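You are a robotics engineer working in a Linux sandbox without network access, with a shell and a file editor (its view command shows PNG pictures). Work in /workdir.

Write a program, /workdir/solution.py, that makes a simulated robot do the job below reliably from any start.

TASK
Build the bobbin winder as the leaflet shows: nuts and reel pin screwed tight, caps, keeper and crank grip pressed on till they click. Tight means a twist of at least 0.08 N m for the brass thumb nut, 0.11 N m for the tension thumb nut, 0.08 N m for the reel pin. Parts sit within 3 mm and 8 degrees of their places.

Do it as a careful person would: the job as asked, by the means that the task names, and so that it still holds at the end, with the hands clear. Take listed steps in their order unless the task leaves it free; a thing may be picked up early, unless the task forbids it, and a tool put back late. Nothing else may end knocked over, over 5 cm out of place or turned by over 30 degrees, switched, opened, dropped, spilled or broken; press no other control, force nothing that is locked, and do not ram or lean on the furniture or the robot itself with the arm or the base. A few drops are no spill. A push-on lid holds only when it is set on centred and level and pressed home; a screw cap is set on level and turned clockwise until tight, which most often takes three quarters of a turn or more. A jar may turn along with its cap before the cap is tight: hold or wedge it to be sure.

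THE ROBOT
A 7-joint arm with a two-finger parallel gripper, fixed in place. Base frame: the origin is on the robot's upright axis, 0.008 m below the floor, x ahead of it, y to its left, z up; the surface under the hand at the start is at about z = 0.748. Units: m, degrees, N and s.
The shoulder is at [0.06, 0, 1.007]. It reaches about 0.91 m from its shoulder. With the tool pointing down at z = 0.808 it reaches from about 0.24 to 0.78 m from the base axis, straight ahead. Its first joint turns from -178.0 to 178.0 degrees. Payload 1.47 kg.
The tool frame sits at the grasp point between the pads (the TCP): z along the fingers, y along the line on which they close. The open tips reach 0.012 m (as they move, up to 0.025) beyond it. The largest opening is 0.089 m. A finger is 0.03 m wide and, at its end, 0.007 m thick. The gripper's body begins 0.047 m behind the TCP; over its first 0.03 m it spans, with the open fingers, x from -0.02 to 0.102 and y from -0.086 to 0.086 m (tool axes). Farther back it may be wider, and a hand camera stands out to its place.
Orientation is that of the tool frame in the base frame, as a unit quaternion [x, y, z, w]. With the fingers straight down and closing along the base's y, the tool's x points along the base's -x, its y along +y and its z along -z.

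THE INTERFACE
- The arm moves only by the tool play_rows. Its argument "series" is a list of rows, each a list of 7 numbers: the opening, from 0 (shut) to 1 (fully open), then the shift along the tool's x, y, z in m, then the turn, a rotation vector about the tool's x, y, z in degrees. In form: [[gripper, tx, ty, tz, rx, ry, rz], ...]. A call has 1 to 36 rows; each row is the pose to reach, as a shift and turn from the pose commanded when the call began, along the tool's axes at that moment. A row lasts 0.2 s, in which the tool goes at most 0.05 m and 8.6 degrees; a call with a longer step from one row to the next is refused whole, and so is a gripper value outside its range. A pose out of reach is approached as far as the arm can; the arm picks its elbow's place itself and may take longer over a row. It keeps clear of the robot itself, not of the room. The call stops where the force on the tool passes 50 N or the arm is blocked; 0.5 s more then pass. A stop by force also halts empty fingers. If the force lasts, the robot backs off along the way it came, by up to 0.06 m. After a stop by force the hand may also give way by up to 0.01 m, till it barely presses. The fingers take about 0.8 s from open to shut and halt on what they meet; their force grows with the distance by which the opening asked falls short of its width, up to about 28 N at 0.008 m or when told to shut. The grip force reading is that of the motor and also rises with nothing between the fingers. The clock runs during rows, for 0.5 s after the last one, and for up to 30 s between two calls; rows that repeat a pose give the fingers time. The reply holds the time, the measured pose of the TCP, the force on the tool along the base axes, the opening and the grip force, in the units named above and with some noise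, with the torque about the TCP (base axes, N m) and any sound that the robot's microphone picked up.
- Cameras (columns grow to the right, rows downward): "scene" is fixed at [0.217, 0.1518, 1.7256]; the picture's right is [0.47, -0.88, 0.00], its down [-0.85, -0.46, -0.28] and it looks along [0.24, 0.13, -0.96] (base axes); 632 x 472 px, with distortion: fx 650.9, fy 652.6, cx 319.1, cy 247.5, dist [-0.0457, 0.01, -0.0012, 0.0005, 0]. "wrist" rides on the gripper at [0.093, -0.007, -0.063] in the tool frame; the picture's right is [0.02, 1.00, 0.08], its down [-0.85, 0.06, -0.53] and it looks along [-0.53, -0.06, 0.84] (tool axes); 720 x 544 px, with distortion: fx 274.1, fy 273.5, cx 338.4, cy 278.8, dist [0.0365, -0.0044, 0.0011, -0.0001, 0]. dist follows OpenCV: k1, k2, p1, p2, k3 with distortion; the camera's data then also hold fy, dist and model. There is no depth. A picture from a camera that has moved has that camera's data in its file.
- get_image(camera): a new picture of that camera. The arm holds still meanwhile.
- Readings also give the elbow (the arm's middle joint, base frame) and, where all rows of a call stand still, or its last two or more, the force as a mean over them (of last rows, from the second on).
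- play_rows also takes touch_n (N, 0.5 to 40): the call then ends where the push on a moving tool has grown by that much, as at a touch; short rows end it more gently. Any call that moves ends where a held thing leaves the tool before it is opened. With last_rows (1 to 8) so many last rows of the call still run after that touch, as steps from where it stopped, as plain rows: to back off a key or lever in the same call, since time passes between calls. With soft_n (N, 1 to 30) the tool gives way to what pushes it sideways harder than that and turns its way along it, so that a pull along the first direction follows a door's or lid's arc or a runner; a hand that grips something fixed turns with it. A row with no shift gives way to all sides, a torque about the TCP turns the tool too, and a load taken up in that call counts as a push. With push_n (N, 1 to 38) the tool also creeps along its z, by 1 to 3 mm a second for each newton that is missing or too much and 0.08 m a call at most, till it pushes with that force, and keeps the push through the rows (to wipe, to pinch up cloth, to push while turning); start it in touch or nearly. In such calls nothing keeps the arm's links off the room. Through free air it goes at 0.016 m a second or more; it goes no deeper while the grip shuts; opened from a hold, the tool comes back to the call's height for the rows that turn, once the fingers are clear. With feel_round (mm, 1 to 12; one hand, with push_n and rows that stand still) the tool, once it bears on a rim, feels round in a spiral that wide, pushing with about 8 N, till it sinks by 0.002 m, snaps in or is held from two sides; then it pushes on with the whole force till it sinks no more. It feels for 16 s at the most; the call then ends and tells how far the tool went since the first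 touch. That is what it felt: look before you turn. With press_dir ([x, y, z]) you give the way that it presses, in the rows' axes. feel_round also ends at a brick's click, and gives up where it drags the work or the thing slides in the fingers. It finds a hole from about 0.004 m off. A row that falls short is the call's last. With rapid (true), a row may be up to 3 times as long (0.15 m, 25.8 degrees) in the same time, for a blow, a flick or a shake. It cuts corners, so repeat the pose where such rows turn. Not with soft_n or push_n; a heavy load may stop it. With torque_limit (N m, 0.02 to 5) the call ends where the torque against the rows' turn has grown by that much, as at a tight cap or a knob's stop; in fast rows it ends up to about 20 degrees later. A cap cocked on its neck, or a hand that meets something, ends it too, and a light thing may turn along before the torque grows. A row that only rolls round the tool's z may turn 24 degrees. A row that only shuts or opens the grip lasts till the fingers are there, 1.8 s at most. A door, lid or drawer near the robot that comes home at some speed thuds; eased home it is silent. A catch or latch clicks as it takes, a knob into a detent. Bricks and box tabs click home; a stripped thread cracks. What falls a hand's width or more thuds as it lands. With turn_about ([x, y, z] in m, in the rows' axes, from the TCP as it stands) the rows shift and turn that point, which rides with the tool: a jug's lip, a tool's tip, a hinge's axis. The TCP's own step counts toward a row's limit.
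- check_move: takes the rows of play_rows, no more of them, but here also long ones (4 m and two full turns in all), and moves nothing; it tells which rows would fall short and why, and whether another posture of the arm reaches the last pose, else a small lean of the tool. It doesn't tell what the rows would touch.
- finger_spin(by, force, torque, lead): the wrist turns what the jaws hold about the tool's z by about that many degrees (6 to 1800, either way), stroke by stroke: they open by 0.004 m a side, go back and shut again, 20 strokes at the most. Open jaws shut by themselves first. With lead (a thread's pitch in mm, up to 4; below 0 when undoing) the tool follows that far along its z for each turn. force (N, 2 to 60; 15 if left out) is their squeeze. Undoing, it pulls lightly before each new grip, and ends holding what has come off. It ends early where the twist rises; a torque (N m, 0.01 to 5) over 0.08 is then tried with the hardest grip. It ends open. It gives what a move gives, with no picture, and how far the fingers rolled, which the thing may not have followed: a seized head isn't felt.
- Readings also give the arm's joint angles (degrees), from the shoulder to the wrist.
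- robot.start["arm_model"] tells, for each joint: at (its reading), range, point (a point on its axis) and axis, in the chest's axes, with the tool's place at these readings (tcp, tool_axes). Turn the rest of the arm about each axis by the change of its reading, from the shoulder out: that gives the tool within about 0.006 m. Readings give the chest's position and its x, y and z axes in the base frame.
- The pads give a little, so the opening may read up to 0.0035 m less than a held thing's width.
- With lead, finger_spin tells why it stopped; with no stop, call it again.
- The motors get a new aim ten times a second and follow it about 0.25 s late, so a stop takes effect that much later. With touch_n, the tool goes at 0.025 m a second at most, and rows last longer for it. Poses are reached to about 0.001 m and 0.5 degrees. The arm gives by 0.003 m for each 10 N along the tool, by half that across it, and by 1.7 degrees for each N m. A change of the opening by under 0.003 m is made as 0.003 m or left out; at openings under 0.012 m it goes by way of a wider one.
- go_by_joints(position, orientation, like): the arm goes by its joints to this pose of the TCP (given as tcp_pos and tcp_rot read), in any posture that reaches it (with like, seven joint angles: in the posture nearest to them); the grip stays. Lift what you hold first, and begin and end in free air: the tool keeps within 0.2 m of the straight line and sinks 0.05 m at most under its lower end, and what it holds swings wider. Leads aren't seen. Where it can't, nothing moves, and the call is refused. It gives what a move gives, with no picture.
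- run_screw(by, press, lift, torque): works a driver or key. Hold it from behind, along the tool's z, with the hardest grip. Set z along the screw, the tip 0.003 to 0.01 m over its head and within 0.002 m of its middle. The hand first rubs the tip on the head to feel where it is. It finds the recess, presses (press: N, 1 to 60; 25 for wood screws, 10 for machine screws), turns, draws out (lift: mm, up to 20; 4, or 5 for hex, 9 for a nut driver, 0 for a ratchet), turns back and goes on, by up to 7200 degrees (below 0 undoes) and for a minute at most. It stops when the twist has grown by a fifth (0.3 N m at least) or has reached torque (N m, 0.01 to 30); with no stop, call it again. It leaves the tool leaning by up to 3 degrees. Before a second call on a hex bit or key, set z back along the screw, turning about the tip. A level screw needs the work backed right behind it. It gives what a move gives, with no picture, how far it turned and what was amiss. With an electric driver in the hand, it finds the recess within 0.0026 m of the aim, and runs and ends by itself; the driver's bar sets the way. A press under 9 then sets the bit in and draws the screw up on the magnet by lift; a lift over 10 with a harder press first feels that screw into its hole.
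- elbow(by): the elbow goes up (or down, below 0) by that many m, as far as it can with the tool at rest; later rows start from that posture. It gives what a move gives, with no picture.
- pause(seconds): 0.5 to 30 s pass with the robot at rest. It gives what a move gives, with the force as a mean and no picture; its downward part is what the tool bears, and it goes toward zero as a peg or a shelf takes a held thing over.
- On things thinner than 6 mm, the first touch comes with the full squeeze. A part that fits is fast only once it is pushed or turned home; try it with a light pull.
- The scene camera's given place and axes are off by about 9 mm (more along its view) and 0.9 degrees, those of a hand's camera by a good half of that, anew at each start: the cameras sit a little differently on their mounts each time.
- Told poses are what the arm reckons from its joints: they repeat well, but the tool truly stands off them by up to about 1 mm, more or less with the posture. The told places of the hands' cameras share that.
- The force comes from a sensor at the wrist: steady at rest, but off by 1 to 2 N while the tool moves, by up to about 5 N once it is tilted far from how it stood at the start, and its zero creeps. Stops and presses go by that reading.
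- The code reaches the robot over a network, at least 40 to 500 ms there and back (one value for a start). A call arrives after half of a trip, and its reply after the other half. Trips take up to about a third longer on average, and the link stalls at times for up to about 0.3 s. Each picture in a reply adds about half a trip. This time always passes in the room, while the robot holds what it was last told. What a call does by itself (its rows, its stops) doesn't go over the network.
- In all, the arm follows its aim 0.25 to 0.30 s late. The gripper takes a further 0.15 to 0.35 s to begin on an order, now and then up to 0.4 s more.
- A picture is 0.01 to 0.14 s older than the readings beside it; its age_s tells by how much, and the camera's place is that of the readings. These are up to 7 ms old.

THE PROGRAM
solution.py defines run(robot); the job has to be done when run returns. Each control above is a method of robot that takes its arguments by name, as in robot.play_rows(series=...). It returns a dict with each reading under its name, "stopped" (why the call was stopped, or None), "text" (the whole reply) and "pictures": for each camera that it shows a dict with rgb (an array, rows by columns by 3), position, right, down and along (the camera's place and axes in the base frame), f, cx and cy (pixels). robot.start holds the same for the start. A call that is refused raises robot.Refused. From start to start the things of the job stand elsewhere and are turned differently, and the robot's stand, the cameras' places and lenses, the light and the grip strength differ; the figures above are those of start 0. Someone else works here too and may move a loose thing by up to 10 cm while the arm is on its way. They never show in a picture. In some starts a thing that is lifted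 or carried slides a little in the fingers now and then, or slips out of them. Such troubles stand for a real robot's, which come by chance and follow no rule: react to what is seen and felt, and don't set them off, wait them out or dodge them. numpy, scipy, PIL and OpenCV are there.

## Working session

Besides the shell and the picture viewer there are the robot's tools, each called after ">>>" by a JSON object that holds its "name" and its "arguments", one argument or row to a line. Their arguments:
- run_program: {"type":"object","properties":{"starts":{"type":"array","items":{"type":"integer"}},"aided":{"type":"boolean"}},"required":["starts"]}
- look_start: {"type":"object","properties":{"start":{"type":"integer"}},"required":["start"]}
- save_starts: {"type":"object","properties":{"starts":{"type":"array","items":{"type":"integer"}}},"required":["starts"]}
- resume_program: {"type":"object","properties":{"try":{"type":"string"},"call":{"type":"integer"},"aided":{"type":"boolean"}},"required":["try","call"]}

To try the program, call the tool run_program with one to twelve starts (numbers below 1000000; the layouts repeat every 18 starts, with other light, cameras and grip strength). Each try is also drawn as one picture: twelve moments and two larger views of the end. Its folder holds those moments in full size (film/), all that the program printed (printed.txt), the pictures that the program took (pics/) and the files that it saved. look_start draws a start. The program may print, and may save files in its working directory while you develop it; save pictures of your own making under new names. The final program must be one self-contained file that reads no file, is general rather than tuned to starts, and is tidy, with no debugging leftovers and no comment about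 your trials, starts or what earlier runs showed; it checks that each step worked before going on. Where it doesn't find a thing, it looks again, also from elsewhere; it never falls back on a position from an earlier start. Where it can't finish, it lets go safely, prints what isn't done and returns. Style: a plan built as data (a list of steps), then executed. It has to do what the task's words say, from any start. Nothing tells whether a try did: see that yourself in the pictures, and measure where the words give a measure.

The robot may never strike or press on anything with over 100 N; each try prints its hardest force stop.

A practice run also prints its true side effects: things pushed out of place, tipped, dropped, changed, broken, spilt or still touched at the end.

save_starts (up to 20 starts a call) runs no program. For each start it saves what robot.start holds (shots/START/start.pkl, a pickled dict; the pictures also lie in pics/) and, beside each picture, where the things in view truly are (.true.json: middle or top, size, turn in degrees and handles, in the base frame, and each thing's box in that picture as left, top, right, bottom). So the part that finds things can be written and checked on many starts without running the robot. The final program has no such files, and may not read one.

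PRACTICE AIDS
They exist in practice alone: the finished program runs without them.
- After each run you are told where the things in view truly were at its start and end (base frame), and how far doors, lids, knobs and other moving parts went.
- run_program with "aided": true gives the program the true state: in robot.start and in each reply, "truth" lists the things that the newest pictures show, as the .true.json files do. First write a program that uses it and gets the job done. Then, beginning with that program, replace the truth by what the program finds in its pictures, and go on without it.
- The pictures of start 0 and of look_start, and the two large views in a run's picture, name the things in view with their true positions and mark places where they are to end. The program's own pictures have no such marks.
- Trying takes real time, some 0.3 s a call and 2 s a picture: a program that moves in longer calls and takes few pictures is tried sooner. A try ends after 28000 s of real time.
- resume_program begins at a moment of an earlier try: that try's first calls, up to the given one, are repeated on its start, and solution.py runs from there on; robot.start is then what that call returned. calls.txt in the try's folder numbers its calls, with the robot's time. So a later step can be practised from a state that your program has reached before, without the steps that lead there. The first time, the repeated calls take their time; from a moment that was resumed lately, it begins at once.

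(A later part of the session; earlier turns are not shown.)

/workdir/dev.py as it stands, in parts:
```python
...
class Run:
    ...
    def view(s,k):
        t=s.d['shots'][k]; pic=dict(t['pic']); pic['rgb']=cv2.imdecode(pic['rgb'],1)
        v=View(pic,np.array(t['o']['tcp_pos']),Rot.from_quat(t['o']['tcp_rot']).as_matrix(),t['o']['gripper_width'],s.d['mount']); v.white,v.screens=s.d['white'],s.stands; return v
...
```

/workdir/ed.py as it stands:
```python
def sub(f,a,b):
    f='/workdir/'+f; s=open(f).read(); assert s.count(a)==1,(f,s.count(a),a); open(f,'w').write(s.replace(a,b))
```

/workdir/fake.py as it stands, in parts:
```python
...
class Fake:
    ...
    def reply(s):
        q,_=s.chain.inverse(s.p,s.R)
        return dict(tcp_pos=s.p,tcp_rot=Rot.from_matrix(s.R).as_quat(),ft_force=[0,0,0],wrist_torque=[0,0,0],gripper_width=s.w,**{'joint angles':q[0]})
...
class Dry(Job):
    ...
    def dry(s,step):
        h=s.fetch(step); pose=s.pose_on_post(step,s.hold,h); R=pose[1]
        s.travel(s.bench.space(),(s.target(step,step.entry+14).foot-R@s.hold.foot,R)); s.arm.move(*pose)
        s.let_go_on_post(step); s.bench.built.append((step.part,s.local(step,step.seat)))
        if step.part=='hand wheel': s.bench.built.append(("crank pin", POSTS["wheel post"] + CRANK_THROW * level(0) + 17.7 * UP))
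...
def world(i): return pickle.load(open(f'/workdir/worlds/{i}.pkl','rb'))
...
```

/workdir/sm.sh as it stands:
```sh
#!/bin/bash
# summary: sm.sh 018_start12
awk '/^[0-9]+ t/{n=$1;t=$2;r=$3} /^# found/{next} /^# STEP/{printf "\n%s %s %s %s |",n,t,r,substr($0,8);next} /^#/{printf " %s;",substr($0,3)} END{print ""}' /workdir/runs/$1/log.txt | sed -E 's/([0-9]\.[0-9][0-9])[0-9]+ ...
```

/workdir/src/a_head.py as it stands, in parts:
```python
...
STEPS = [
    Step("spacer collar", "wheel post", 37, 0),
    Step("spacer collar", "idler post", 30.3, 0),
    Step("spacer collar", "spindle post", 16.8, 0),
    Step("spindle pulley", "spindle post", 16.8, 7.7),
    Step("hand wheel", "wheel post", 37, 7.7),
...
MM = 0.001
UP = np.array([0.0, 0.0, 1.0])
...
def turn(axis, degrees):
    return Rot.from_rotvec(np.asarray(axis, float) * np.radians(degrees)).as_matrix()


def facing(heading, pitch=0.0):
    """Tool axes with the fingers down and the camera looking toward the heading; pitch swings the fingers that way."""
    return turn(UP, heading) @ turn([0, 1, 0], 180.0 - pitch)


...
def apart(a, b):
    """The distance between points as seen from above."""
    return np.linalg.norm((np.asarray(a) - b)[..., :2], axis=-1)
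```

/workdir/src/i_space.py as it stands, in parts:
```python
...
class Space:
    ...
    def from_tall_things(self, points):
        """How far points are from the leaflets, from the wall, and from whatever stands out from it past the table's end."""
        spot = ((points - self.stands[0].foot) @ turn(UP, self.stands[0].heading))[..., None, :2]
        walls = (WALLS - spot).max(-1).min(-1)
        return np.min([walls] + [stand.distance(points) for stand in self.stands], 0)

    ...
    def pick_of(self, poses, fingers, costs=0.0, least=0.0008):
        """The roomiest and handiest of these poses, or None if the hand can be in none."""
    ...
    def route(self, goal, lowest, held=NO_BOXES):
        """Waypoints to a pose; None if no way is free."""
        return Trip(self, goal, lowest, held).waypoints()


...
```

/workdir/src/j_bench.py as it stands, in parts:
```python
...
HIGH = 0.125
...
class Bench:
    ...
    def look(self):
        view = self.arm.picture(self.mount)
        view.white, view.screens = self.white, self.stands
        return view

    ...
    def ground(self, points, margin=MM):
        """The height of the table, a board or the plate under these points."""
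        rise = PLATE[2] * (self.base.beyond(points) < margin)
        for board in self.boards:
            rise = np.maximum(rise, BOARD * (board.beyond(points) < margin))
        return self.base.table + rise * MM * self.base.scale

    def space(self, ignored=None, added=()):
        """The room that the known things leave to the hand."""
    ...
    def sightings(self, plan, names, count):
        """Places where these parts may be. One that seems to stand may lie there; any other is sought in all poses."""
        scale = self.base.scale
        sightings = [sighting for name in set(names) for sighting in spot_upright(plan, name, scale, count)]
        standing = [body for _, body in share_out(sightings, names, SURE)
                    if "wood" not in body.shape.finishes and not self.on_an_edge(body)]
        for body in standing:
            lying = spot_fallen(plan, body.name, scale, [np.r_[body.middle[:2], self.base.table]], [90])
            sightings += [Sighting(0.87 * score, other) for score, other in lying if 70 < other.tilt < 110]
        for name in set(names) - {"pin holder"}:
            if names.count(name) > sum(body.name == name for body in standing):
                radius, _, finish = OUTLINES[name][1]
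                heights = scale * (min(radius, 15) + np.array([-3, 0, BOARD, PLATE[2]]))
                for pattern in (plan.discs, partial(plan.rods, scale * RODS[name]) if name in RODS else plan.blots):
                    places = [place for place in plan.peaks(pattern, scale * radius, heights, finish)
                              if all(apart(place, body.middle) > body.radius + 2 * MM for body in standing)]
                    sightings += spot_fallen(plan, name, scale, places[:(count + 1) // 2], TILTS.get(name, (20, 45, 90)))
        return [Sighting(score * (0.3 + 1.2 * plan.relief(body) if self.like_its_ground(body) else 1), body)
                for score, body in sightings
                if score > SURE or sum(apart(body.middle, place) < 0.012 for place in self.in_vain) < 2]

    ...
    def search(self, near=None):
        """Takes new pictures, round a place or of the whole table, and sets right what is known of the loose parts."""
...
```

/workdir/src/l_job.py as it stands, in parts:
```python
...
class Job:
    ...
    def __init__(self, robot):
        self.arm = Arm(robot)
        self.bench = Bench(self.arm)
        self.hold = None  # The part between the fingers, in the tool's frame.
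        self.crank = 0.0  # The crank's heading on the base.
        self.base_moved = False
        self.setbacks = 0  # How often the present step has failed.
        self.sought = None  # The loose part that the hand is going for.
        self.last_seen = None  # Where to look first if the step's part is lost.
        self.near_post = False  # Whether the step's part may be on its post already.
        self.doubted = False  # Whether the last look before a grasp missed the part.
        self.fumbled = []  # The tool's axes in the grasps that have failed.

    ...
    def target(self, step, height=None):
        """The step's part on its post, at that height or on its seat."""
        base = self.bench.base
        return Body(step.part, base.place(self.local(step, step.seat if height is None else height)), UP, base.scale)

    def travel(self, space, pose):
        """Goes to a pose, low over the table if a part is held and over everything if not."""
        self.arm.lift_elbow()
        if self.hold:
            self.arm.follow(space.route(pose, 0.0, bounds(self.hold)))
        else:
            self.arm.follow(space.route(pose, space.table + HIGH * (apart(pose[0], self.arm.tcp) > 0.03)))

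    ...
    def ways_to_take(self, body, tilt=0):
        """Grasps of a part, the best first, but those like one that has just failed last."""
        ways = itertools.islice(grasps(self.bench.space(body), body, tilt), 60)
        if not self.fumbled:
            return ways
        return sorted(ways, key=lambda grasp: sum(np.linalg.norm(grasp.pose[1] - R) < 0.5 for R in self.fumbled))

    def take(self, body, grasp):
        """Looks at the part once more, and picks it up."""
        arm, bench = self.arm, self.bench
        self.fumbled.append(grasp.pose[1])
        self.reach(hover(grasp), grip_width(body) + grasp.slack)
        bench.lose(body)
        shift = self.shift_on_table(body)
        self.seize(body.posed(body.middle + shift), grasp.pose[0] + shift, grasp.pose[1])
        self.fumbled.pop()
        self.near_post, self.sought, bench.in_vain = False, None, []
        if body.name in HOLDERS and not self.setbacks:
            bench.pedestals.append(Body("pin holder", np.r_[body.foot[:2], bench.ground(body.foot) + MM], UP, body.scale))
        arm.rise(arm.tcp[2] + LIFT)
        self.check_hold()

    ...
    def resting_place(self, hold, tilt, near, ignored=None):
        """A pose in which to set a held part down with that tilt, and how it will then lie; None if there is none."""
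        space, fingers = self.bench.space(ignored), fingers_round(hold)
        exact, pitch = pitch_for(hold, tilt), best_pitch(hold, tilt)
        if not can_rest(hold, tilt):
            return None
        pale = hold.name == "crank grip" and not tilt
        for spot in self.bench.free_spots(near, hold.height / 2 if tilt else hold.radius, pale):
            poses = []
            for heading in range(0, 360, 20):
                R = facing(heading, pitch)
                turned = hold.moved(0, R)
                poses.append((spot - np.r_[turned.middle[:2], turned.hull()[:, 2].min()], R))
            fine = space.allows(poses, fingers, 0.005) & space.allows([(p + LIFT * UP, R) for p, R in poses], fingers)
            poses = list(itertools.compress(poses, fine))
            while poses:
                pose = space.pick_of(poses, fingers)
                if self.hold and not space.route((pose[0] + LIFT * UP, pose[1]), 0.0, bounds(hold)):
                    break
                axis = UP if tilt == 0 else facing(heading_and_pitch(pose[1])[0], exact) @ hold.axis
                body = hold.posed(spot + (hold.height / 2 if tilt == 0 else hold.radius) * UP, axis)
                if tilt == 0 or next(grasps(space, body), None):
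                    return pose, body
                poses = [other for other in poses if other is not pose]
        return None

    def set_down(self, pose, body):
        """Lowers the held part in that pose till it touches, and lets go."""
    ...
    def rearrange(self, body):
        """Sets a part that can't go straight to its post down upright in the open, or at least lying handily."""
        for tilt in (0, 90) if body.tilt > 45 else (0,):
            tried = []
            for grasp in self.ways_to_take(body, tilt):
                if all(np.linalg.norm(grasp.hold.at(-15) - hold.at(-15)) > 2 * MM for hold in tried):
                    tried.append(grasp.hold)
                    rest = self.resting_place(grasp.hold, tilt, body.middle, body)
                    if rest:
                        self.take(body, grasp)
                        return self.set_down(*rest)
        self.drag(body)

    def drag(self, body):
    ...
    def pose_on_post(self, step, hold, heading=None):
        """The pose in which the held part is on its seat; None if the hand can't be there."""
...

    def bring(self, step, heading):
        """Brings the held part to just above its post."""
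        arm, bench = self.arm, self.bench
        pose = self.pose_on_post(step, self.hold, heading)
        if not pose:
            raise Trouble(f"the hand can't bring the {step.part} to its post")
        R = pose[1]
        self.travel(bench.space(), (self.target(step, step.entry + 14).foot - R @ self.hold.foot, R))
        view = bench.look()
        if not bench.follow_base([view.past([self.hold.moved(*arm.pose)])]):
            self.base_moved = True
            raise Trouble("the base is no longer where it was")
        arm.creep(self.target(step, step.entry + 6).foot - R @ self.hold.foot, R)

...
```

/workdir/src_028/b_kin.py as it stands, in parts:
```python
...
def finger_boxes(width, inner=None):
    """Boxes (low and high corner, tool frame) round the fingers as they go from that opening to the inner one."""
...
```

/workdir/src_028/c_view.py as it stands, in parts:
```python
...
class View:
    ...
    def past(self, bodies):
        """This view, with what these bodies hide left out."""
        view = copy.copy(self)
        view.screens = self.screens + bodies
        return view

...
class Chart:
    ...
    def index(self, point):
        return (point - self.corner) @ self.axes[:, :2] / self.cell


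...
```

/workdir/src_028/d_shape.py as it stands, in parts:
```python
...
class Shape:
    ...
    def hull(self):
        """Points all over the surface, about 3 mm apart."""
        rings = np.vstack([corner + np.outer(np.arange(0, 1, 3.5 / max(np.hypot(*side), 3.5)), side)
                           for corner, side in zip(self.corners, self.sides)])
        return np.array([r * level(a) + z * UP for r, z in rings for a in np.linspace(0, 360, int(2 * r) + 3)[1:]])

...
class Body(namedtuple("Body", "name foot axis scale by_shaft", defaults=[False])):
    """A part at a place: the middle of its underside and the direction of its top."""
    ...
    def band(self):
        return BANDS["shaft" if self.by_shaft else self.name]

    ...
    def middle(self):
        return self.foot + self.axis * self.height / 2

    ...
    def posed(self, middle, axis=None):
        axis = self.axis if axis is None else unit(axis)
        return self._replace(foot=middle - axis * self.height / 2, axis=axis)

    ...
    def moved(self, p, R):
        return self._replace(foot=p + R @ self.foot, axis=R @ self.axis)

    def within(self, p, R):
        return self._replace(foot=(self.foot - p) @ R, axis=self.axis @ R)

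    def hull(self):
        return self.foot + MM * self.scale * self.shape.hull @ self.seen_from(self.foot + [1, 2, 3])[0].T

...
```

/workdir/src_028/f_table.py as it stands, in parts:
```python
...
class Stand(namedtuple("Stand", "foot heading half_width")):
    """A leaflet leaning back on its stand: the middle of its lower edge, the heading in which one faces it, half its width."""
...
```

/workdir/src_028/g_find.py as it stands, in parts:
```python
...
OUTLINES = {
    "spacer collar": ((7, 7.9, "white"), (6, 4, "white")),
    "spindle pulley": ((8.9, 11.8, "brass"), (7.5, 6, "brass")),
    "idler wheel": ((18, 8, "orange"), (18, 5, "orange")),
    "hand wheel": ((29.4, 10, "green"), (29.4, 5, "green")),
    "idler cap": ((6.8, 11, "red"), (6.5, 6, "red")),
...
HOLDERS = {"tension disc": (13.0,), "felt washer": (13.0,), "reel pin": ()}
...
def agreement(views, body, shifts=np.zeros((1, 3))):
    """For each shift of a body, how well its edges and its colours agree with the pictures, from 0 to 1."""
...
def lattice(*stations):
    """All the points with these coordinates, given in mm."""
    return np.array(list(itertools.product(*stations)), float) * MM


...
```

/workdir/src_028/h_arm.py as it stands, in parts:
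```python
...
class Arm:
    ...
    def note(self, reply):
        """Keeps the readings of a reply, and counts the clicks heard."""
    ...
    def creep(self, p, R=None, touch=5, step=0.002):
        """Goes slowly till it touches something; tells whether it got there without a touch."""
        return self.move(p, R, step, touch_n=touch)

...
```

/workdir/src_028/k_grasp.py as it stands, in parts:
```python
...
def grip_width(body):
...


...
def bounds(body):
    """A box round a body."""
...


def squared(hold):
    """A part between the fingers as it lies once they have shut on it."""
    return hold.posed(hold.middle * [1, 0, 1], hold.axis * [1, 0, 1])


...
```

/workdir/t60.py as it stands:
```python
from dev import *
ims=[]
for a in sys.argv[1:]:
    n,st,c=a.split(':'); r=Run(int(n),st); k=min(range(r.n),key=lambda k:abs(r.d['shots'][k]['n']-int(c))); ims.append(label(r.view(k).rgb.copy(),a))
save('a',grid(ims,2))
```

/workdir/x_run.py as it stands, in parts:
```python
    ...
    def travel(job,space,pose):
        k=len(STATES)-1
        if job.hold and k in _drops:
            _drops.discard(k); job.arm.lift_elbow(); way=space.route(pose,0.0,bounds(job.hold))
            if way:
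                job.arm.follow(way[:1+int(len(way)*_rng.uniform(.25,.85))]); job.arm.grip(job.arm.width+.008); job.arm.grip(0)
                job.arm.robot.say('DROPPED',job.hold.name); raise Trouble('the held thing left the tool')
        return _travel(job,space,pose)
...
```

View /workdir/v/a.png

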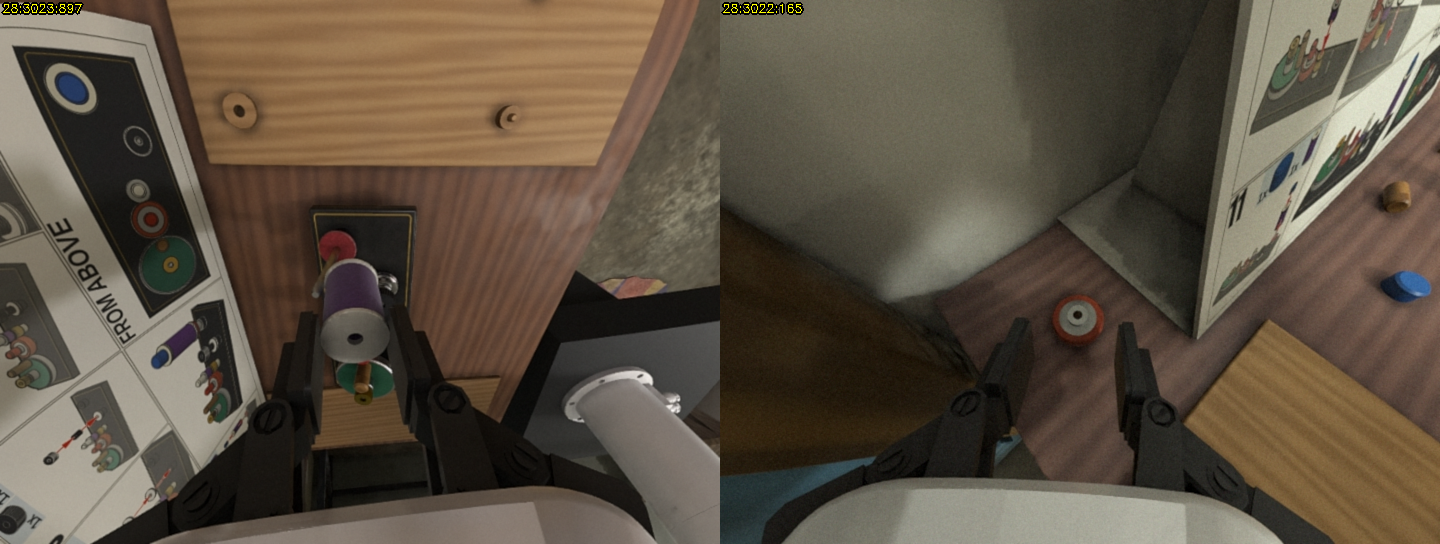

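```bash
cd /workdir; cat src/c_view.py | sed -n 1,131p; cat x_log.py; python3 t60.py 28:3022:169 28:3022:176
```

```text
# ---- Pictures ----

def slopes_of(colours):
    """Products of an image's gradients: xx, xy and yy."""
    x, y = (cv2.Sobel(np.sqrt(colours + 10), -1, *order, scale=1 / 8) for order in ((1, 0), (0, 1)))
    return np.dstack([(x * x).sum(2), (x * y).sum(2), (y * y).sum(2)])


class View:
    """A picture with its camera, whose told place is corrected by the mount's error (a shift and a rotation vector)."""

    def __init__(self, picture, tcp, tool, width, mount=np.zeros(6)):
        self.rgb = np.asarray(picture["rgb"], np.uint8)
        self.focal = np.array([picture["f"], picture.get("fy", picture["f"])])
        self.centre = np.array([picture["cx"], picture["cy"]])
        self.dist = np.array(picture.get("dist", np.zeros(5)), float)
        self.told_eye = np.array(picture["position"], float)
        self.told_axes = Rot.from_matrix(np.column_stack([picture[k] for k in ("right", "down", "along")])).as_matrix()
        self.tcp, self.tool, self.width = tcp, tool, width
        self.correct(mount)
        self.clear = self.beside_fingers()
        self.white, self.shade, self.screens = np.full(3, 160.0), 1.0, []

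    @cached_property
    def packed_slopes(self):
        return np.round(256 * slopes_of(cv2.GaussianBlur(np.float32(self.rgb), (0, 0), 0.7))).astype(np.int16)

    def slopes(self, points):
        return self.sample(self.project(points), self.packed_slopes) / 256

    def correct(self, mount):
        self.eye = self.told_eye + self.tool @ mount[:3]
        self.axes = self.told_axes @ Rot.from_rotvec(mount[3:6]).as_matrix()

    def project(self, points):
        """Pixels of points; those behind the camera or far to its side land well outside the picture."""
        local = (np.asarray(points) - self.eye) @ self.axes
        depth = np.maximum(local[..., 2], 1e-6)
        x, y = local[..., 0] / depth, local[..., 1] / depth
        k1, k2, p1, p2, k3 = self.dist
        r2 = x * x + y * y
        sane = r2 < 3.2
        x, y, r2 = np.where(sane, x, 0.0), np.where(sane, y, 0.0), np.where(sane, r2, 0.0)
        gain = 1 + r2 * (k1 + r2 * (k2 + r2 * k3))
        bent = np.stack([x * gain + 2 * p1 * x * y + p2 * (r2 + 2 * x * x),
                         y * gain + p1 * (r2 + 2 * y * y) + 2 * p2 * x * y], -1)
        return np.where(sane[..., None], bent * self.focal + self.centre, -5000.0)

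    def inside(self, pixels, border=2):
        rows, columns = self.rgb.shape[:2]
        return (pixels >= border).all(-1) & (pixels[..., 0] < columns - 1 - border) & (pixels[..., 1] < rows - 1 - border)

    def sample(self, pixels, image=None):
        """The values of the picture, or of an image of its size, between the pixels."""
        image = self.rgb if image is None else image
        flat = np.reshape(pixels, (-1, 2)).astype(np.float32)
        count = len(flat)
        grid = np.resize(flat, (count // 512 + 1, 512, 2)) if count else np.zeros((1, 1, 2), np.float32)
        values = cv2.remap(image, grid, None, cv2.INTER_LINEAR, borderMode=cv2.BORDER_REPLICATE).astype(np.float32)
        return values.reshape((-1,) + image.shape[2:])[:count].reshape(np.shape(pixels)[:-1] + image.shape[2:])

    def beside_fingers(self):
        """A mask of the pixels that the fingers don't hide."""
        mask = np.full(self.rgb.shape[:2], 255, np.uint8)
        lattice = np.array(list(itertools.product(np.linspace(0, 1, 7), repeat=3)))
        for low, high in finger_boxes(self.width):
            pixels = self.project(self.tcp + (low + lattice * (high - low)) @ self.tool.T)
            pixels = pixels[pixels[:, 0] > -4000]
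            if len(pixels) > 2:
                cv2.fillConvexPoly(mask, cv2.convexHull(pixels.round().astype(np.int32)), 0)
        return mask

    def shows(self, pixels, border=2):
        return self.inside(pixels, border) & (self.sample(pixels, self.clear) == 255)

    def from_above(self, points):
        """The colours at these points, and which of them are in view."""
        pixels = self.project(points)
        return self.sample(pixels), self.shows(pixels)

    def sees(self, points, border=2):
        """Whether points are in the picture and hidden neither by the fingers nor by a screen."""
        seen = self.shows(self.project(points), border)
        for screen in self.screens:
            seen &= ~screen.hides(self.eye, points)
        return seen

    def past(self, bodies):
        """This view, with what these bodies hide left out."""
        view = copy.copy(self)
        view.screens = self.screens + bodies
        return view

    def fineness(self, points):
        """Pixels to the mm at these points, or 0 where they are hidden."""
        offset = points - self.eye
        distance = np.linalg.norm(offset, axis=-1)
        return self.sees(points, 20) * self.focal[0] * MM / distance * np.sqrt(np.abs(offset[..., 2]) / distance)

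    def across(self, points, tangents):
        """Pixels of points on a line, and the picture's directions across that line."""
        pixels = self.project(points)
        along = unit(self.project(points + 1e-4 * tangents) - pixels)
        return pixels, np.column_stack([along[:, 1], -along[:, 0]])


class Chart:
    """A level grid of points."""

    def __init__(self, middle, heading, half_sizes, cell):
        self.axes, self.cell = turn(UP, heading), cell
        self.corner = middle - self.axes @ np.r_[half_sizes, 0.0]
        self.shape = tuple(int(2 * half / cell) + 1 for half in half_sizes)
        self.points = self.point(np.moveaxis(np.indices(self.shape), 0, -1))

    def point(self, index):
        return self.corner + self.cell * np.asarray(index, float) @ self.axes[:, :2].T

    def index(self, point):
        return (point - self.corner) @ self.axes[:, :2] / self.cell


def peaks_along(strength, offsets):
    """For each row, the offset of its highest value, between the samples, and that value (0 at a row's end)."""
    rows, best = np.arange(len(strength)), strength.argmax(1)
    k = np.clip(best, 1, len(offsets) - 2)
    before, at, after = strength[rows, k - 1], strength[rows, k], strength[rows, k + 1]
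    between = np.clip(0.5 * (before - after) / np.minimum(before - 2 * at + after, -1e-9), -1, 1)
    return offsets[k] + between * (offsets[1] - offsets[0]), np.where(k == best, at, 0.0)

import pickle, time
np.set_printoptions(precision=2,suppress=True,linewidth=200)
class Spy:
    """dev only: logs calls"""
    def __init__(s,robot): s.r=robot; s.start=robot.start; s.Refused=robot.Refused; s.o=robot.start; s.shots=[]; s.t0=time.time(); s.n=0; s.log=open('log.txt','w'); s.truth=robot.start.get('truth')
    def __getattr__(s,name):
        def f(**k):
            s.n+=1
            o=getattr(s.r,name)(**k)
            if name=='get_image':
                pic=dict(o['pictures'][k['camera']]); pic['rgb']=cv2.imencode('.png',np.asarray(pic['rgb'],np.uint8))[1]
                s.shots.append(dict(n=s.n,pic=pic,cam=k['camera'],truth=o.get('truth'),o={k:v for k,v in s.o.items() if k in('tcp_pos','tcp_rot','gripper_width')})); s.truth=o.get('truth')
                print(s.n,'PIC',len(s.shots)-1,file=s.log)
            else:
                s.o=o
                extra=[l for l in o['text'].split('\n') if l.split(':')[0] not in s.start or l.startswith('stopped')]; extra=[l.replace('the arm took longer over some rows, to go no faster than its joints allow','') for l in extra]
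                print(s.n,'t%.0f r%.0f'%(o['time_s'],time.time()-s.t0),name,{a:(b if a!='series' else (len(b),np.round(b[-1],4).tolist())) for a,b in k.items() if a not in('like','orientation','position')},o['tcp_pos'],'h%.0f p%.0f'%heading_and_pitch(Rot.from_quat(o['tcp_rot']).as_matrix()),'F',o['ft_force'],'T',o['wrist_torque'],'w',o['gripper_width'],o['grip_force'],'J%d,%d,%d'%tuple(o['joint angles'][:3]),*extra,file=s.log)
            return o
        return f
    def say(s,*a):
        print('#',*a,file=s.log); s.log.flush()
        if a[0]=='TROUBLE' and not isinstance(a[1],Trouble):
            import traceback; traceback.print_exc(file=s.log)
    def dump(s,**k): s.log.flush(); pickle.dump(dict(shots=s.shots,**k),open('shots.pkl','wb'))
def state(b): return dict(mount=b.mount,white=b.white,base=b.base and tuple(b.base),stands=[tuple(s) for s in b.stands],loose=[tuple(s) for s in b.loose],fitted=[tuple(s) for s in b.assembly()],boards=[tuple(s) for s in b.boards],built=b.built,pedestals=[tuple(s) for s in b.pedestals],missing=b.missing)
```

View /workdir/v/a.png

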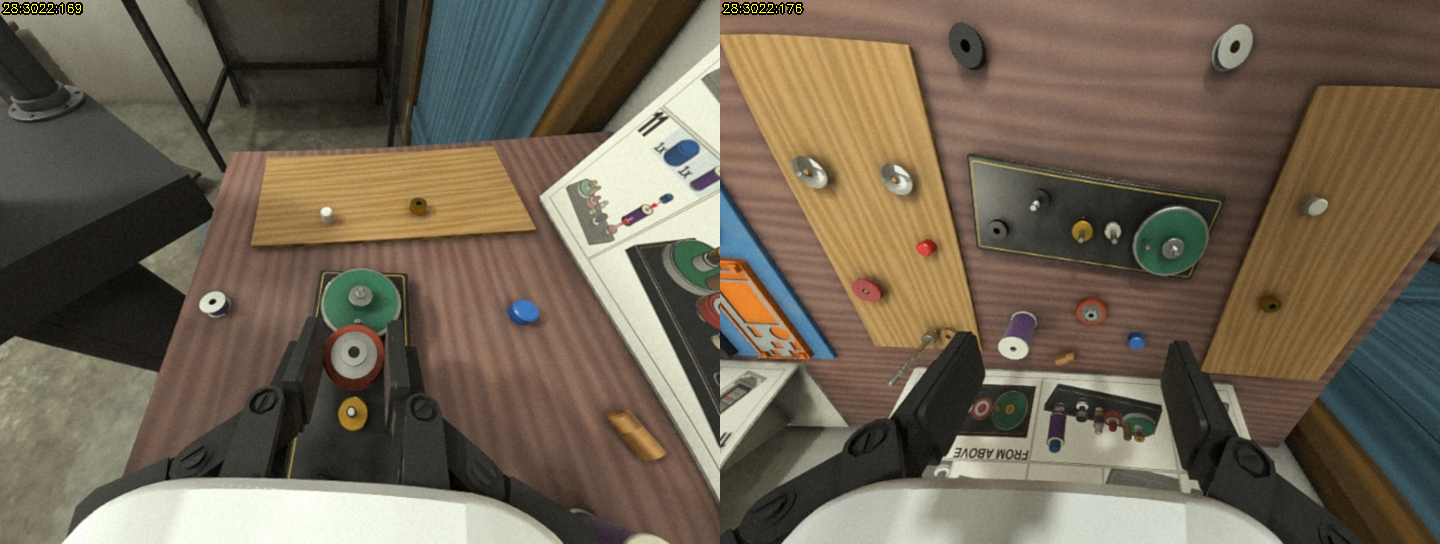

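```bash
cd /workdir && sed -n 143,200p src/d_shape.py; cat > t61.py <<'E'
from dev import *
import re
names=sys.argv[1].split(',')
for f in sorted(glob.glob('runs/02[3-9]_*/shots.pkl')):
    d=os.path.dirname(f); n,st=re.match(r'runs/(\d+)_start(\d+)',d).groups()
    try: r=Run(int(n),st)
    except Exception: continue
    hold=None; out=[]; shut=False
    for l in open(d+'/log.txt'):
        m=re.match(r'# take ([a-z ]+) .*hold \[([^\]]*)\] \[([^\]]*)\]',l)
        if m:
            h,p=map(float,m[3].split()); hold=Body(m[1],np.array(m[2].split(),float)*MM,UP@facing(h,p),r.base.scale) if m[1] in names else None; shut=False
        m=re.search(r' w ([\d.]+) ([\d.]+)',l)
        if m: shut=hold and float(m[2])>20 and abs(float(m[1])-grip_width(hold))<.003
        m=re.match(r'(\d+) PIC (\d+)',l)
        if m and shut:
            v=r.view(int(m[2])); v.shade=.25; B=hold.moved(v.tcp,v.tool)
            if B.tilt>5: continue
            s=agreement([v],B,lattice([0],[0],-np.arange(-1,28.,1))); k=s.argmax()
            T=[t for t in r.d['shots'][int(m[2])]['truth'] or [] if t['name']==hold.name and apart(t['centre'],B.middle)<.02]
            out.append('%s %d %.2f/%.2f%s'%(hold.name.split()[-1],k-1,s[:4].max(),s[6:].max(),' T%.0f'%((B.middle[2]-T[0]['centre'][2])*1e3) if T else ''))
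    print(n,st,*out,sep=' | ')
E
python3 t61.py "thread reel,crank grip,reel pin" 2>&1 | cut -c1-140
```

```text
class Body(namedtuple("Body", "name foot axis scale by_shaft", defaults=[False])):
    """A part at a place: the middle of its underside and the direction of its top."""

    @property
    def band(self):
        return BANDS["shaft" if self.by_shaft else self.name]

    @property
    def shape(self):
        return SHAPES[self.name]

    @property
    def radius(self):
        return self.shape.radius * MM * self.scale

    @property
    def height(self):
        return self.shape.height * MM * self.scale

    @property
    def middle(self):
        return self.foot + self.axis * self.height / 2

    @property
    def tilt(self):
        return np.degrees(np.arccos(np.clip(self.axis[2], -1, 1)))

    def posed(self, middle, axis=None):
        axis = self.axis if axis is None else unit(axis)
        return self._replace(foot=middle - axis * self.height / 2, axis=axis)

    def flipped(self):
        return self.posed(self.middle, -self.axis)

    def at(self, height):
        """The point on the axis at that nominal height."""
        return self.foot + self.axis * height * MM * self.scale

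    def moved(self, p, R):
        return self._replace(foot=p + R @ self.foot, axis=R @ self.axis)

    def within(self, p, R):
        return self._replace(foot=(self.foot - p) @ R, axis=self.axis @ R)

    def hull(self):
        return self.foot + MM * self.scale * self.shape.hull @ self.seen_from(self.foot + [1, 2, 3])[0].T

    def seen_from(self, eye):
        """The part's axes, turned toward the eye, and the eye in them in nominal mm."""
        side = unit(np.cross(self.axis, eye - self.foot + [1e-7, 2e-7, 0]))
        axes = np.column_stack([np.cross(side, self.axis), side, self.axis])
        return axes, (eye - self.foot) @ axes / (MM * self.scale)

    def hides(self, eye, points):
        axes, local_eye = self.seen_from(eye)
        local = np.reshape(points - self.foot, (-1, 3)) @ axes / (MM * self.scale)
        return ~self.shape.in_sight(local, local_eye).reshape(np.shape(points)[:-1])

023 | 72 | grip 1 0.27/0.05 T0 | pin 0 0.35/0.25
023 | 73
023 | 74 | grip 1 0.11/0.04 T-0 | pin 0 0.58/0.29 | reel -1 0.70/0.13 T-1
023 | 78 | grip 0 0.24/0.03 T1 | pin -1 0.71/0.46 | reel 0 0.69/0.25 T-1
023 | 81 | grip 1 0.11/0.05 T-0 | pin 0 0.52/0.32 | reel -1 0.64/0.07 T-1
023 | 83 | grip 1 0.12/0.08 T1 | pin 0 0.62/0.29 | reel 0 0.63/0.20 T-0
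023 | 85 | grip 0 0.11/0.05 T1 | pin -1 0.58/0.38
023 | 86 | grip 0 0.07/0.01 T0 | pin 0 0.56/0.37 | reel -1 0.70/0.10 T0
023 | 87 | grip 0 0.07/0.01 T0 | pin 0 0.59/0.32 | reel -1 0.68/0.08 T-1
023 | 905 | grip 0 0.25/0.05 T-0
024 | 103 | grip 0 0.19/0.09 T-1 | pin -1 0.46/0.32 | reel 0 0.71/0.07 T-1
024 | 1035 | grip 0 0.34/0.06 T-1 | pin -1 0.43/0.27 | reel 0 0.76/0.16 T-1
024 | 1052 | grip 0 0.13/0.08 T-0 | grip 0 0.21/0.09 T0 | pin -1 0.52/0.16 | reel 0 0.68/0.09 T-0
024 | 90 | grip -1 0.13/0.04 T0 | pin -1 0.59/0.27 | reel 0 0.66/0.18 T0
024 | 91 | grip 0 0.28/0.15 T-0 | pin -1 0.41/0.17 | reel -1 0.73/0.09 T-1
024 | 911 | grip 1 0.23/0.06 T0
024 | 922
024 | 924 | grip 1 0.23/0.06 T-0
024 | 933 | grip -1 0.09/0.03 T0 | pin 0 0.59/0.38 | reel 0 0.70/0.17 T-1
024 | 975 | grip 1 0.10/0.04 T1
025 | 110 | grip -1 0.15/0.03 T1 | pin 0 0.70/0.32 | reel 0 0.67/0.14 T1
025 | 1803 | grip 0 0.24/0.02 T-0
025 | 1833 | grip -1 0.06/0.02 T0 | pin -1 0.44/0.25 | reel -1 0.70/0.07 T-1
025 | 1845 | grip 1 0.17/0.03 T1
025 | 1847 | grip 1 0.14/0.01 T1
025 | 1854
025 | 1891 | grip 0 0.14/0.07 T1
025 | 911
025 | 924
025 | 975 | grip 0 0.06/0.04 T-0
026 | 1803 | grip 0 0.22/0.03 T-1 | pin 1 0.52/0.26 | reel -1 0.64/0.07 T-1
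026 | 1810 | grip 0 0.13/0.02 T-1 | pin 2 0.53/0.33 | reel 0 0.71/0.09 T-1
026 | 1845 | grip 0 0.16/0.04 T0 | pin -1 0.54/0.29 T-0 | reel 0 0.72/0.09 T-1
026 | 1847 | grip 0 0.12/0.02 T-0 | pin -1 0.60/0.44 | reel 0 0.79/0.19 T-0
026 | 1854 | grip 1 0.11/0.05 T1 | pin -1 0.59/0.23 | reel 0 0.67/0.14 T-0
026 | 1861 | grip 0 0.11/0.01 T1 | pin 0 0.36/0.33 | reel 0 0.71/0.13 T1
026 | 1879 | grip -1 0.20/0.06 T-0 | pin -1 0.66/0.29 | reel 1 0.68/0.35 T0
026 | 1891 | grip 0 0.28/0.06 T0 | pin -1 0.42/0.22 | reel -1 0.70/0.07 T0
026 | 911 | grip 1 0.22/0.06 T1 | pin 1 0.45/0.19 | reel 0 0.77/0.12 T0
026 | 975 | grip -1 0.19/0.03 T-0 | pin -1 0.55/0.27 | reel -1 0.69/0.08 T-1
028 | 3011 | grip -1 0.18/0.04 T-1 | pin -1 0.56/0.27 | reel 1 0.75/0.28 T0
028 | 3014 | grip -1 0.15/0.08 T-1 | pin -1 0.62/0.27 | reel -1 0.70/0.08 T0
028 | 3016 | grip 0 0.16/0.01 T-0
028 | 3017 | grip 1 0.33/0.10 T0 | pin -1 0.58/0.37 | reel 0 0.71/0.24 T-0
028 | 3018 | grip 0 0.14/0.04 T0 | pin 0 0.79/0.36 | reel 0 0.73/0.11 T0
028 | 3019 | grip 0 0.05/0.02 T1 | pin -1 0.59/0.35 | reel 0 0.73/0.11 T-0
028 | 3020 | grip 0 0.09/0.03 T-0 | pin -1 0.51/0.33 | reel 0 0.64/0.16 T-0
028 | 3021 | grip -1 0.25/0.06 T1 | pin 0 0.62/0.39 | reel 0 0.76/0.18 T1
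028 | 3022 | grip 0 0.15/0.05 T-0 | pin -1 0.32/0.29 | reel 0 0.68/0.17 T-0
028 | 3023 | grip 0 0.07/0.03 T1 | pin -1 0.18/0.11 | reel 22 0.07/0.73 T22 | reel 1 0.67/0.30 T-1
```

```bash
cd /workdir && sed -n 130,141p src/d_shape.py && python3 - <<'E'
from ed import sub
sub('src/k_grasp.py','''def squared(hold):''','''def leeway(hold):
    """The further room (mm) that a long part needs below it, in case it slides down between the fingers."""
    return max(hold.band[2] - hold.band[1] - 10, 0)


def room_for(hold):
    """A box round a carried part."""
    return bounds(hold) + [[0], [leeway(hold) * MM]] * UP


def squared(hold):''')
sub('src/l_job.py','space.route(pose, 0.0, bounds(self.hold))','space.route(pose, 0.0, room_for(self.hold))')
sub('src/l_job.py','pose[1]), 0.0, bounds(hold))','pose[1]), 0.0, room_for(hold))')
sub('src/l_job.py','''step.entry + 14).foot - R @ self.hold.foot, R))
        view = bench.look()
''','''step.entry + 14 + leeway(self.hold)).foot - R @ self.hold.foot, R))
        view = bench.look()
        self.note_slide(view.past([]))
''')
sub('src/l_job.py','''    def bring(self, step, heading):''','''    def note_slide(self, view):
        """Sees whether the held part has slid down between the fingers, and how far."""
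        part, shifts, view.shade = self.hold.moved(*self.arm.pose), lattice([0], [0], -np.arange(leeway(self.hold) + 10)), 0.25
        scores = agreement([view], part, shifts)
        if scores.max() > max(2.5 * scores[:3].max(), 0.3):
            self.hold = part.posed(part.middle + shifts[scores.argmax()]).within(*self.arm.pose)

    def bring(self, step, heading):''')
sub('src/l_job.py','''                if rest:
                    self.set_down(*rest)
        if self.hold:''','''                if rest:
                    self.set_down(*rest)
                else:
                    arm.creep(np.r_[arm.tcp[:2], self.bench.base.table], touch=3)
        if self.hold:''')
E
sed -i 's/bounds(job.hold)/room_for(job.hold)/' x_run.py; sed -i 's/step.entry+14)/step.entry+14+leeway(s.hold))/' fake.py
cat > t62.py <<'E'
exec(open('t61.py').read().replace("names=sys.argv[1].split(',')","names=list(OUTLINES)").replace("-np.arange(-1,28.,1)","-np.arange(leeway(hold)+10)").replace("            out.append(","            if s.max()>max(2*s[:3].max(),.22): out.append(").replace("k-1,s[:4].max(),s[6:].max()","k,s[:3].max(),s.max()").replace("    print(n,st","    if out: print(n,st"))
E
python3 t62.py | cut -c1-150
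```

```text
    "reel boss": ring(3.1, 9, 7.5, "black"),
    "crank pin": post(2.4, 15.9),
}
# Where each part is held: its radius there, and the heights between which the pads should cover it.
# The reel pin is held by its shaft if it has fallen over.
BANDS = {"spacer collar": (7, 1.8, 7.9), "spindle pulley": (8.9, 2.5, 11.8), "idler wheel": (18, 1.8, 8.1),
         "hand wheel": (31.9, 1.8, 8.7), "idler cap": (7, 2.5, 10.4), "brass thumb nut": (8.9, 2.2, 10.7),
         "crank grip": (7, 6, 23.6), "bobbin": (10.2, 1.6, 11.7), "bobbin keeper": (6.5, 2.5, 11.5),
         "tension disc": (12, -1.2, 2.5), "tension spring": (6.3, 2, 11.8), "tension thumb nut": (10.95, 2, 11),
         "reel pin": (7.9, 10.2, 16.4), "felt washer": (13.9, -1, 3.9), "thread reel": (16, 20, 46.8),
         "reel cap": (10, 2.5, 10.5), "shaft": (3, 52, 74)}

024 | 90 | wheel 4 0.18/0.64 T5
025 | 1891 | nut 5 0.08/0.34
028 | 3023 | reel 22 0.07/0.73 T22
```

```bash
cd /workdir; ./sm.sh 025_start1891 | grep "thumb nut" | cut -c1-330; cat > t63.py <<'E'
from fake import *
import traceback
rng=np.random.default_rng(int(sys.argv[1])); n=bad=0
W=[(f[5:-10],Run(int(f[5:8]),f[14:-10]).d['states']) for f in sorted(glob.glob('runs/028_*/shots.pkl'))][int(sys.argv[1])::2]
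built=W[0][1]; W=[(t,s[0]) for t,s in W]+[(i,world(i)) for i in range(int(sys.argv[1]),18,2)]
for tag,w in W:
    L=Stand(*w['stands'][0]); loc=lambda p:(p-L.foot)@turn(UP,L.heading); B=[Body(*t) for t in w['loose']]
    free=[k for k,b in enumerate(B) if b.name not in (*HOLDERS,'pin holder')]
    hard=[k for k in free if loc(B[k].middle)[0]>-.045 or apart(B[k].middle,0)>.76 or apart(B[k].middle,0)<.3]
    for k in hard:
        for m in rng.choice(free,4,replace=False):
            j=Dry(w); b=j.bench; A,C=b.loose[k],b.loose[m]
            def put(x,p):
                x=x.posed(np.r_[p[:2]+rng.normal(0,.003,2),x.middle[2]],turn(UP,rng.uniform(0,360))@x.axis); h=x.hull(); return x.posed(x.middle-(h[:,2]-b.ground(h,0)).min()*UP)
            b.loose[k]=put(A,C.middle); b.loose[m]=new=put(C,A.middle)
            if b.space().from_tall_things(new.hull()).min()<.004: continue
            i=[s.part for s in STEPS].index(C.name); b.built=list(built[i]['built']); b.loose=[x for x in b.loose if x is new or x.name!=C.name]
            r=j.arm.robot; P=j.pose_on_post(STEPS[max(i-1,0)],Body('spacer collar',.027*UP,-UP,1)); r.p,r.R=np.r_[P[0][:2],b.base.table+HIGH],P[1]; j.arm.note(r.reply())
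            n+=1; t=time.time()
            try: j.dry(STEPS[i])
            except Trouble as e:
                bad+=1; print(tag,C.name,round(C.tilt),np.round(loc(new.middle)[:2]*1e3),'r%.2f'%apart(new.middle,0),e,'/'.join(f.name for f in traceback.extract_tb(e.__traceback__)[2:-1]),j.notes,'%.0fs'%(time.time()-t),flush=True)
print(n,bad)
E
(python3 t63.py 0 > v/mc0.txt 2>&1 &  python3 t63.py 1 > v/mc1.txt 2>&1; wait); cat v/mc0.txt v/mc1.txt | cut -c1-190
```

```text
231 t422 r491 brass thumb nut | take [-9. 0. 27.35] [80. 0.]; seen .64 [-.64 .17]; inhand [0 0]; left 5.69; pull 25 3.5 5.27; tight .24 3; total 2081.45; onpost .78 -.5;
780 t1456 r1835 tension thumb nut | take [0. 0. 27.1] [-70. 0.]; seen .56 [-.14 .15]; inhand [0 0]; left 7.56; pull 25 3.6 4.63; TROUBLE the tension thumb nut was lost while it was turned; onpost .06 1.5; TROUBLE the tension thumb nut was not found; onpost .05 .5; TROUBLE the tension thumb nut was not found; onpost .05 .0; TROUB
Traceback (most recent call last):
  File "/workdir/t63.py", line 18, in <module>
    r=j.arm.robot; P=j.pose_on_post(STEPS[max(i-1,0)],Body('spacer collar',.027*UP,-UP,1)); r.p,r.R=np.r_[P[0][:2],b.base.table+HIGH],P[1]; j.arm.note(r.reply())
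                                                                                                          ~^^^
TypeError: 'NoneType' object is not subscriptable
Traceback (most recent call last):
  File "/workdir/t63.py", line 18, in <module>
    r=j.arm.robot; P=j.pose_on_post(STEPS[max(i-1,0)],Body('spacer collar',.027*UP,-UP,1)); r.p,r.R=np.r_[P[0][:2],b.base.table+HIGH],P[1]; j.arm.note(r.reply())
                                                                                                          ~^^^
TypeError: 'NoneType' object is not subscriptable
```

```bash
cd /workdir && sed -i 's/scores\[:3\].max(), 0.3)/scores[:3].max(), 0.4)/' src/l_job.py && python3 - <<'E'
from ed import sub
sub('t63.py',"P=j.pose_on_post(STEPS[max(i-1,0)],Body('spacer collar',.027*UP,-UP,1)); r.p,r.R=np.r_[P[0][:2],b.base.table+HIGH],P[1];","r.w=.03; r.p,r.R=b.space().pick_of([(np.r_[j.target(STEPS[max(i-1,0)]).foot[:2],b.base.table+HIGH+.012],facing(h)) for h in range(0,360,10)],finger_boxes(.03),rng.random(36));")
E
(timeout 560 python3 t63.py 0 > v/mc0.txt 2>&1 &  timeout 560 python3 t63.py 1 > v/mc1.txt 2>&1; wait); cat v/mc0.txt v/mc1.txt | cut -c1-190
```

```text
028_start3016 brass thumb nut 0 [  85. -269.] r0.77 there is no free way for the hand travel ['nut t0 p10'] 12s
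164 1
028_start3017 crank grip 88 [  41. -290.] r0.83 the crank grip could not be stood up  ['DRAG', 'DRAG', 'DRAG', 'grip t88 p0', '>90', 'grip t90 p20', '>0'] 4s
028_start3023 crank grip 87 [  89. -259.] r0.80 no drag fetch/rearrange [] 7s
160 2
```

```bash
cd /workdir && python3 - <<'E'
from ed import sub
sub('src/l_job.py','''        self.fumbled.pop()
''','')
sub('src/l_job.py','''# The tool's axes in the grasps that have failed.''','''# The tool's axes in the grasps that this step has used.''')
sub('src/l_job.py','''but those like one that has just failed last.''','''but those like one that has been used already last.''')
E
sed -i 's/self.fumbled/self.used/g' src/l_job.py; grep -n "self.used" src/l_job.py | cut -c1-140; ./mk.sh; python3 fake.py 10 17 | cut -c1-200
```

```text
27:        self.used = []  # The tool's axes in the grasps that this step has used.
136:        if not self.used:
138:        return sorted(ways, key=lambda grasp: sum(np.linalg.norm(grasp.pose[1] - R) < 0.5 for R in self.used))
143:        self.used.append(grasp.pose[1])
525:        self.sought, self.last_seen, self.near_post, self.used, self.setbacks = None, None, False, [], 0
10 27s 2498 collar t0 p10 wheel t0 p-10 cap t0 p-20 grip t88 p-40 >90 grip t90 p20 >0 keeper t0 p10
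17 20s 2583 cap t0 p10 grip t95 p0 >90 grip t90 p20 >0 nut t0 p-10 cap t0 p-50
```

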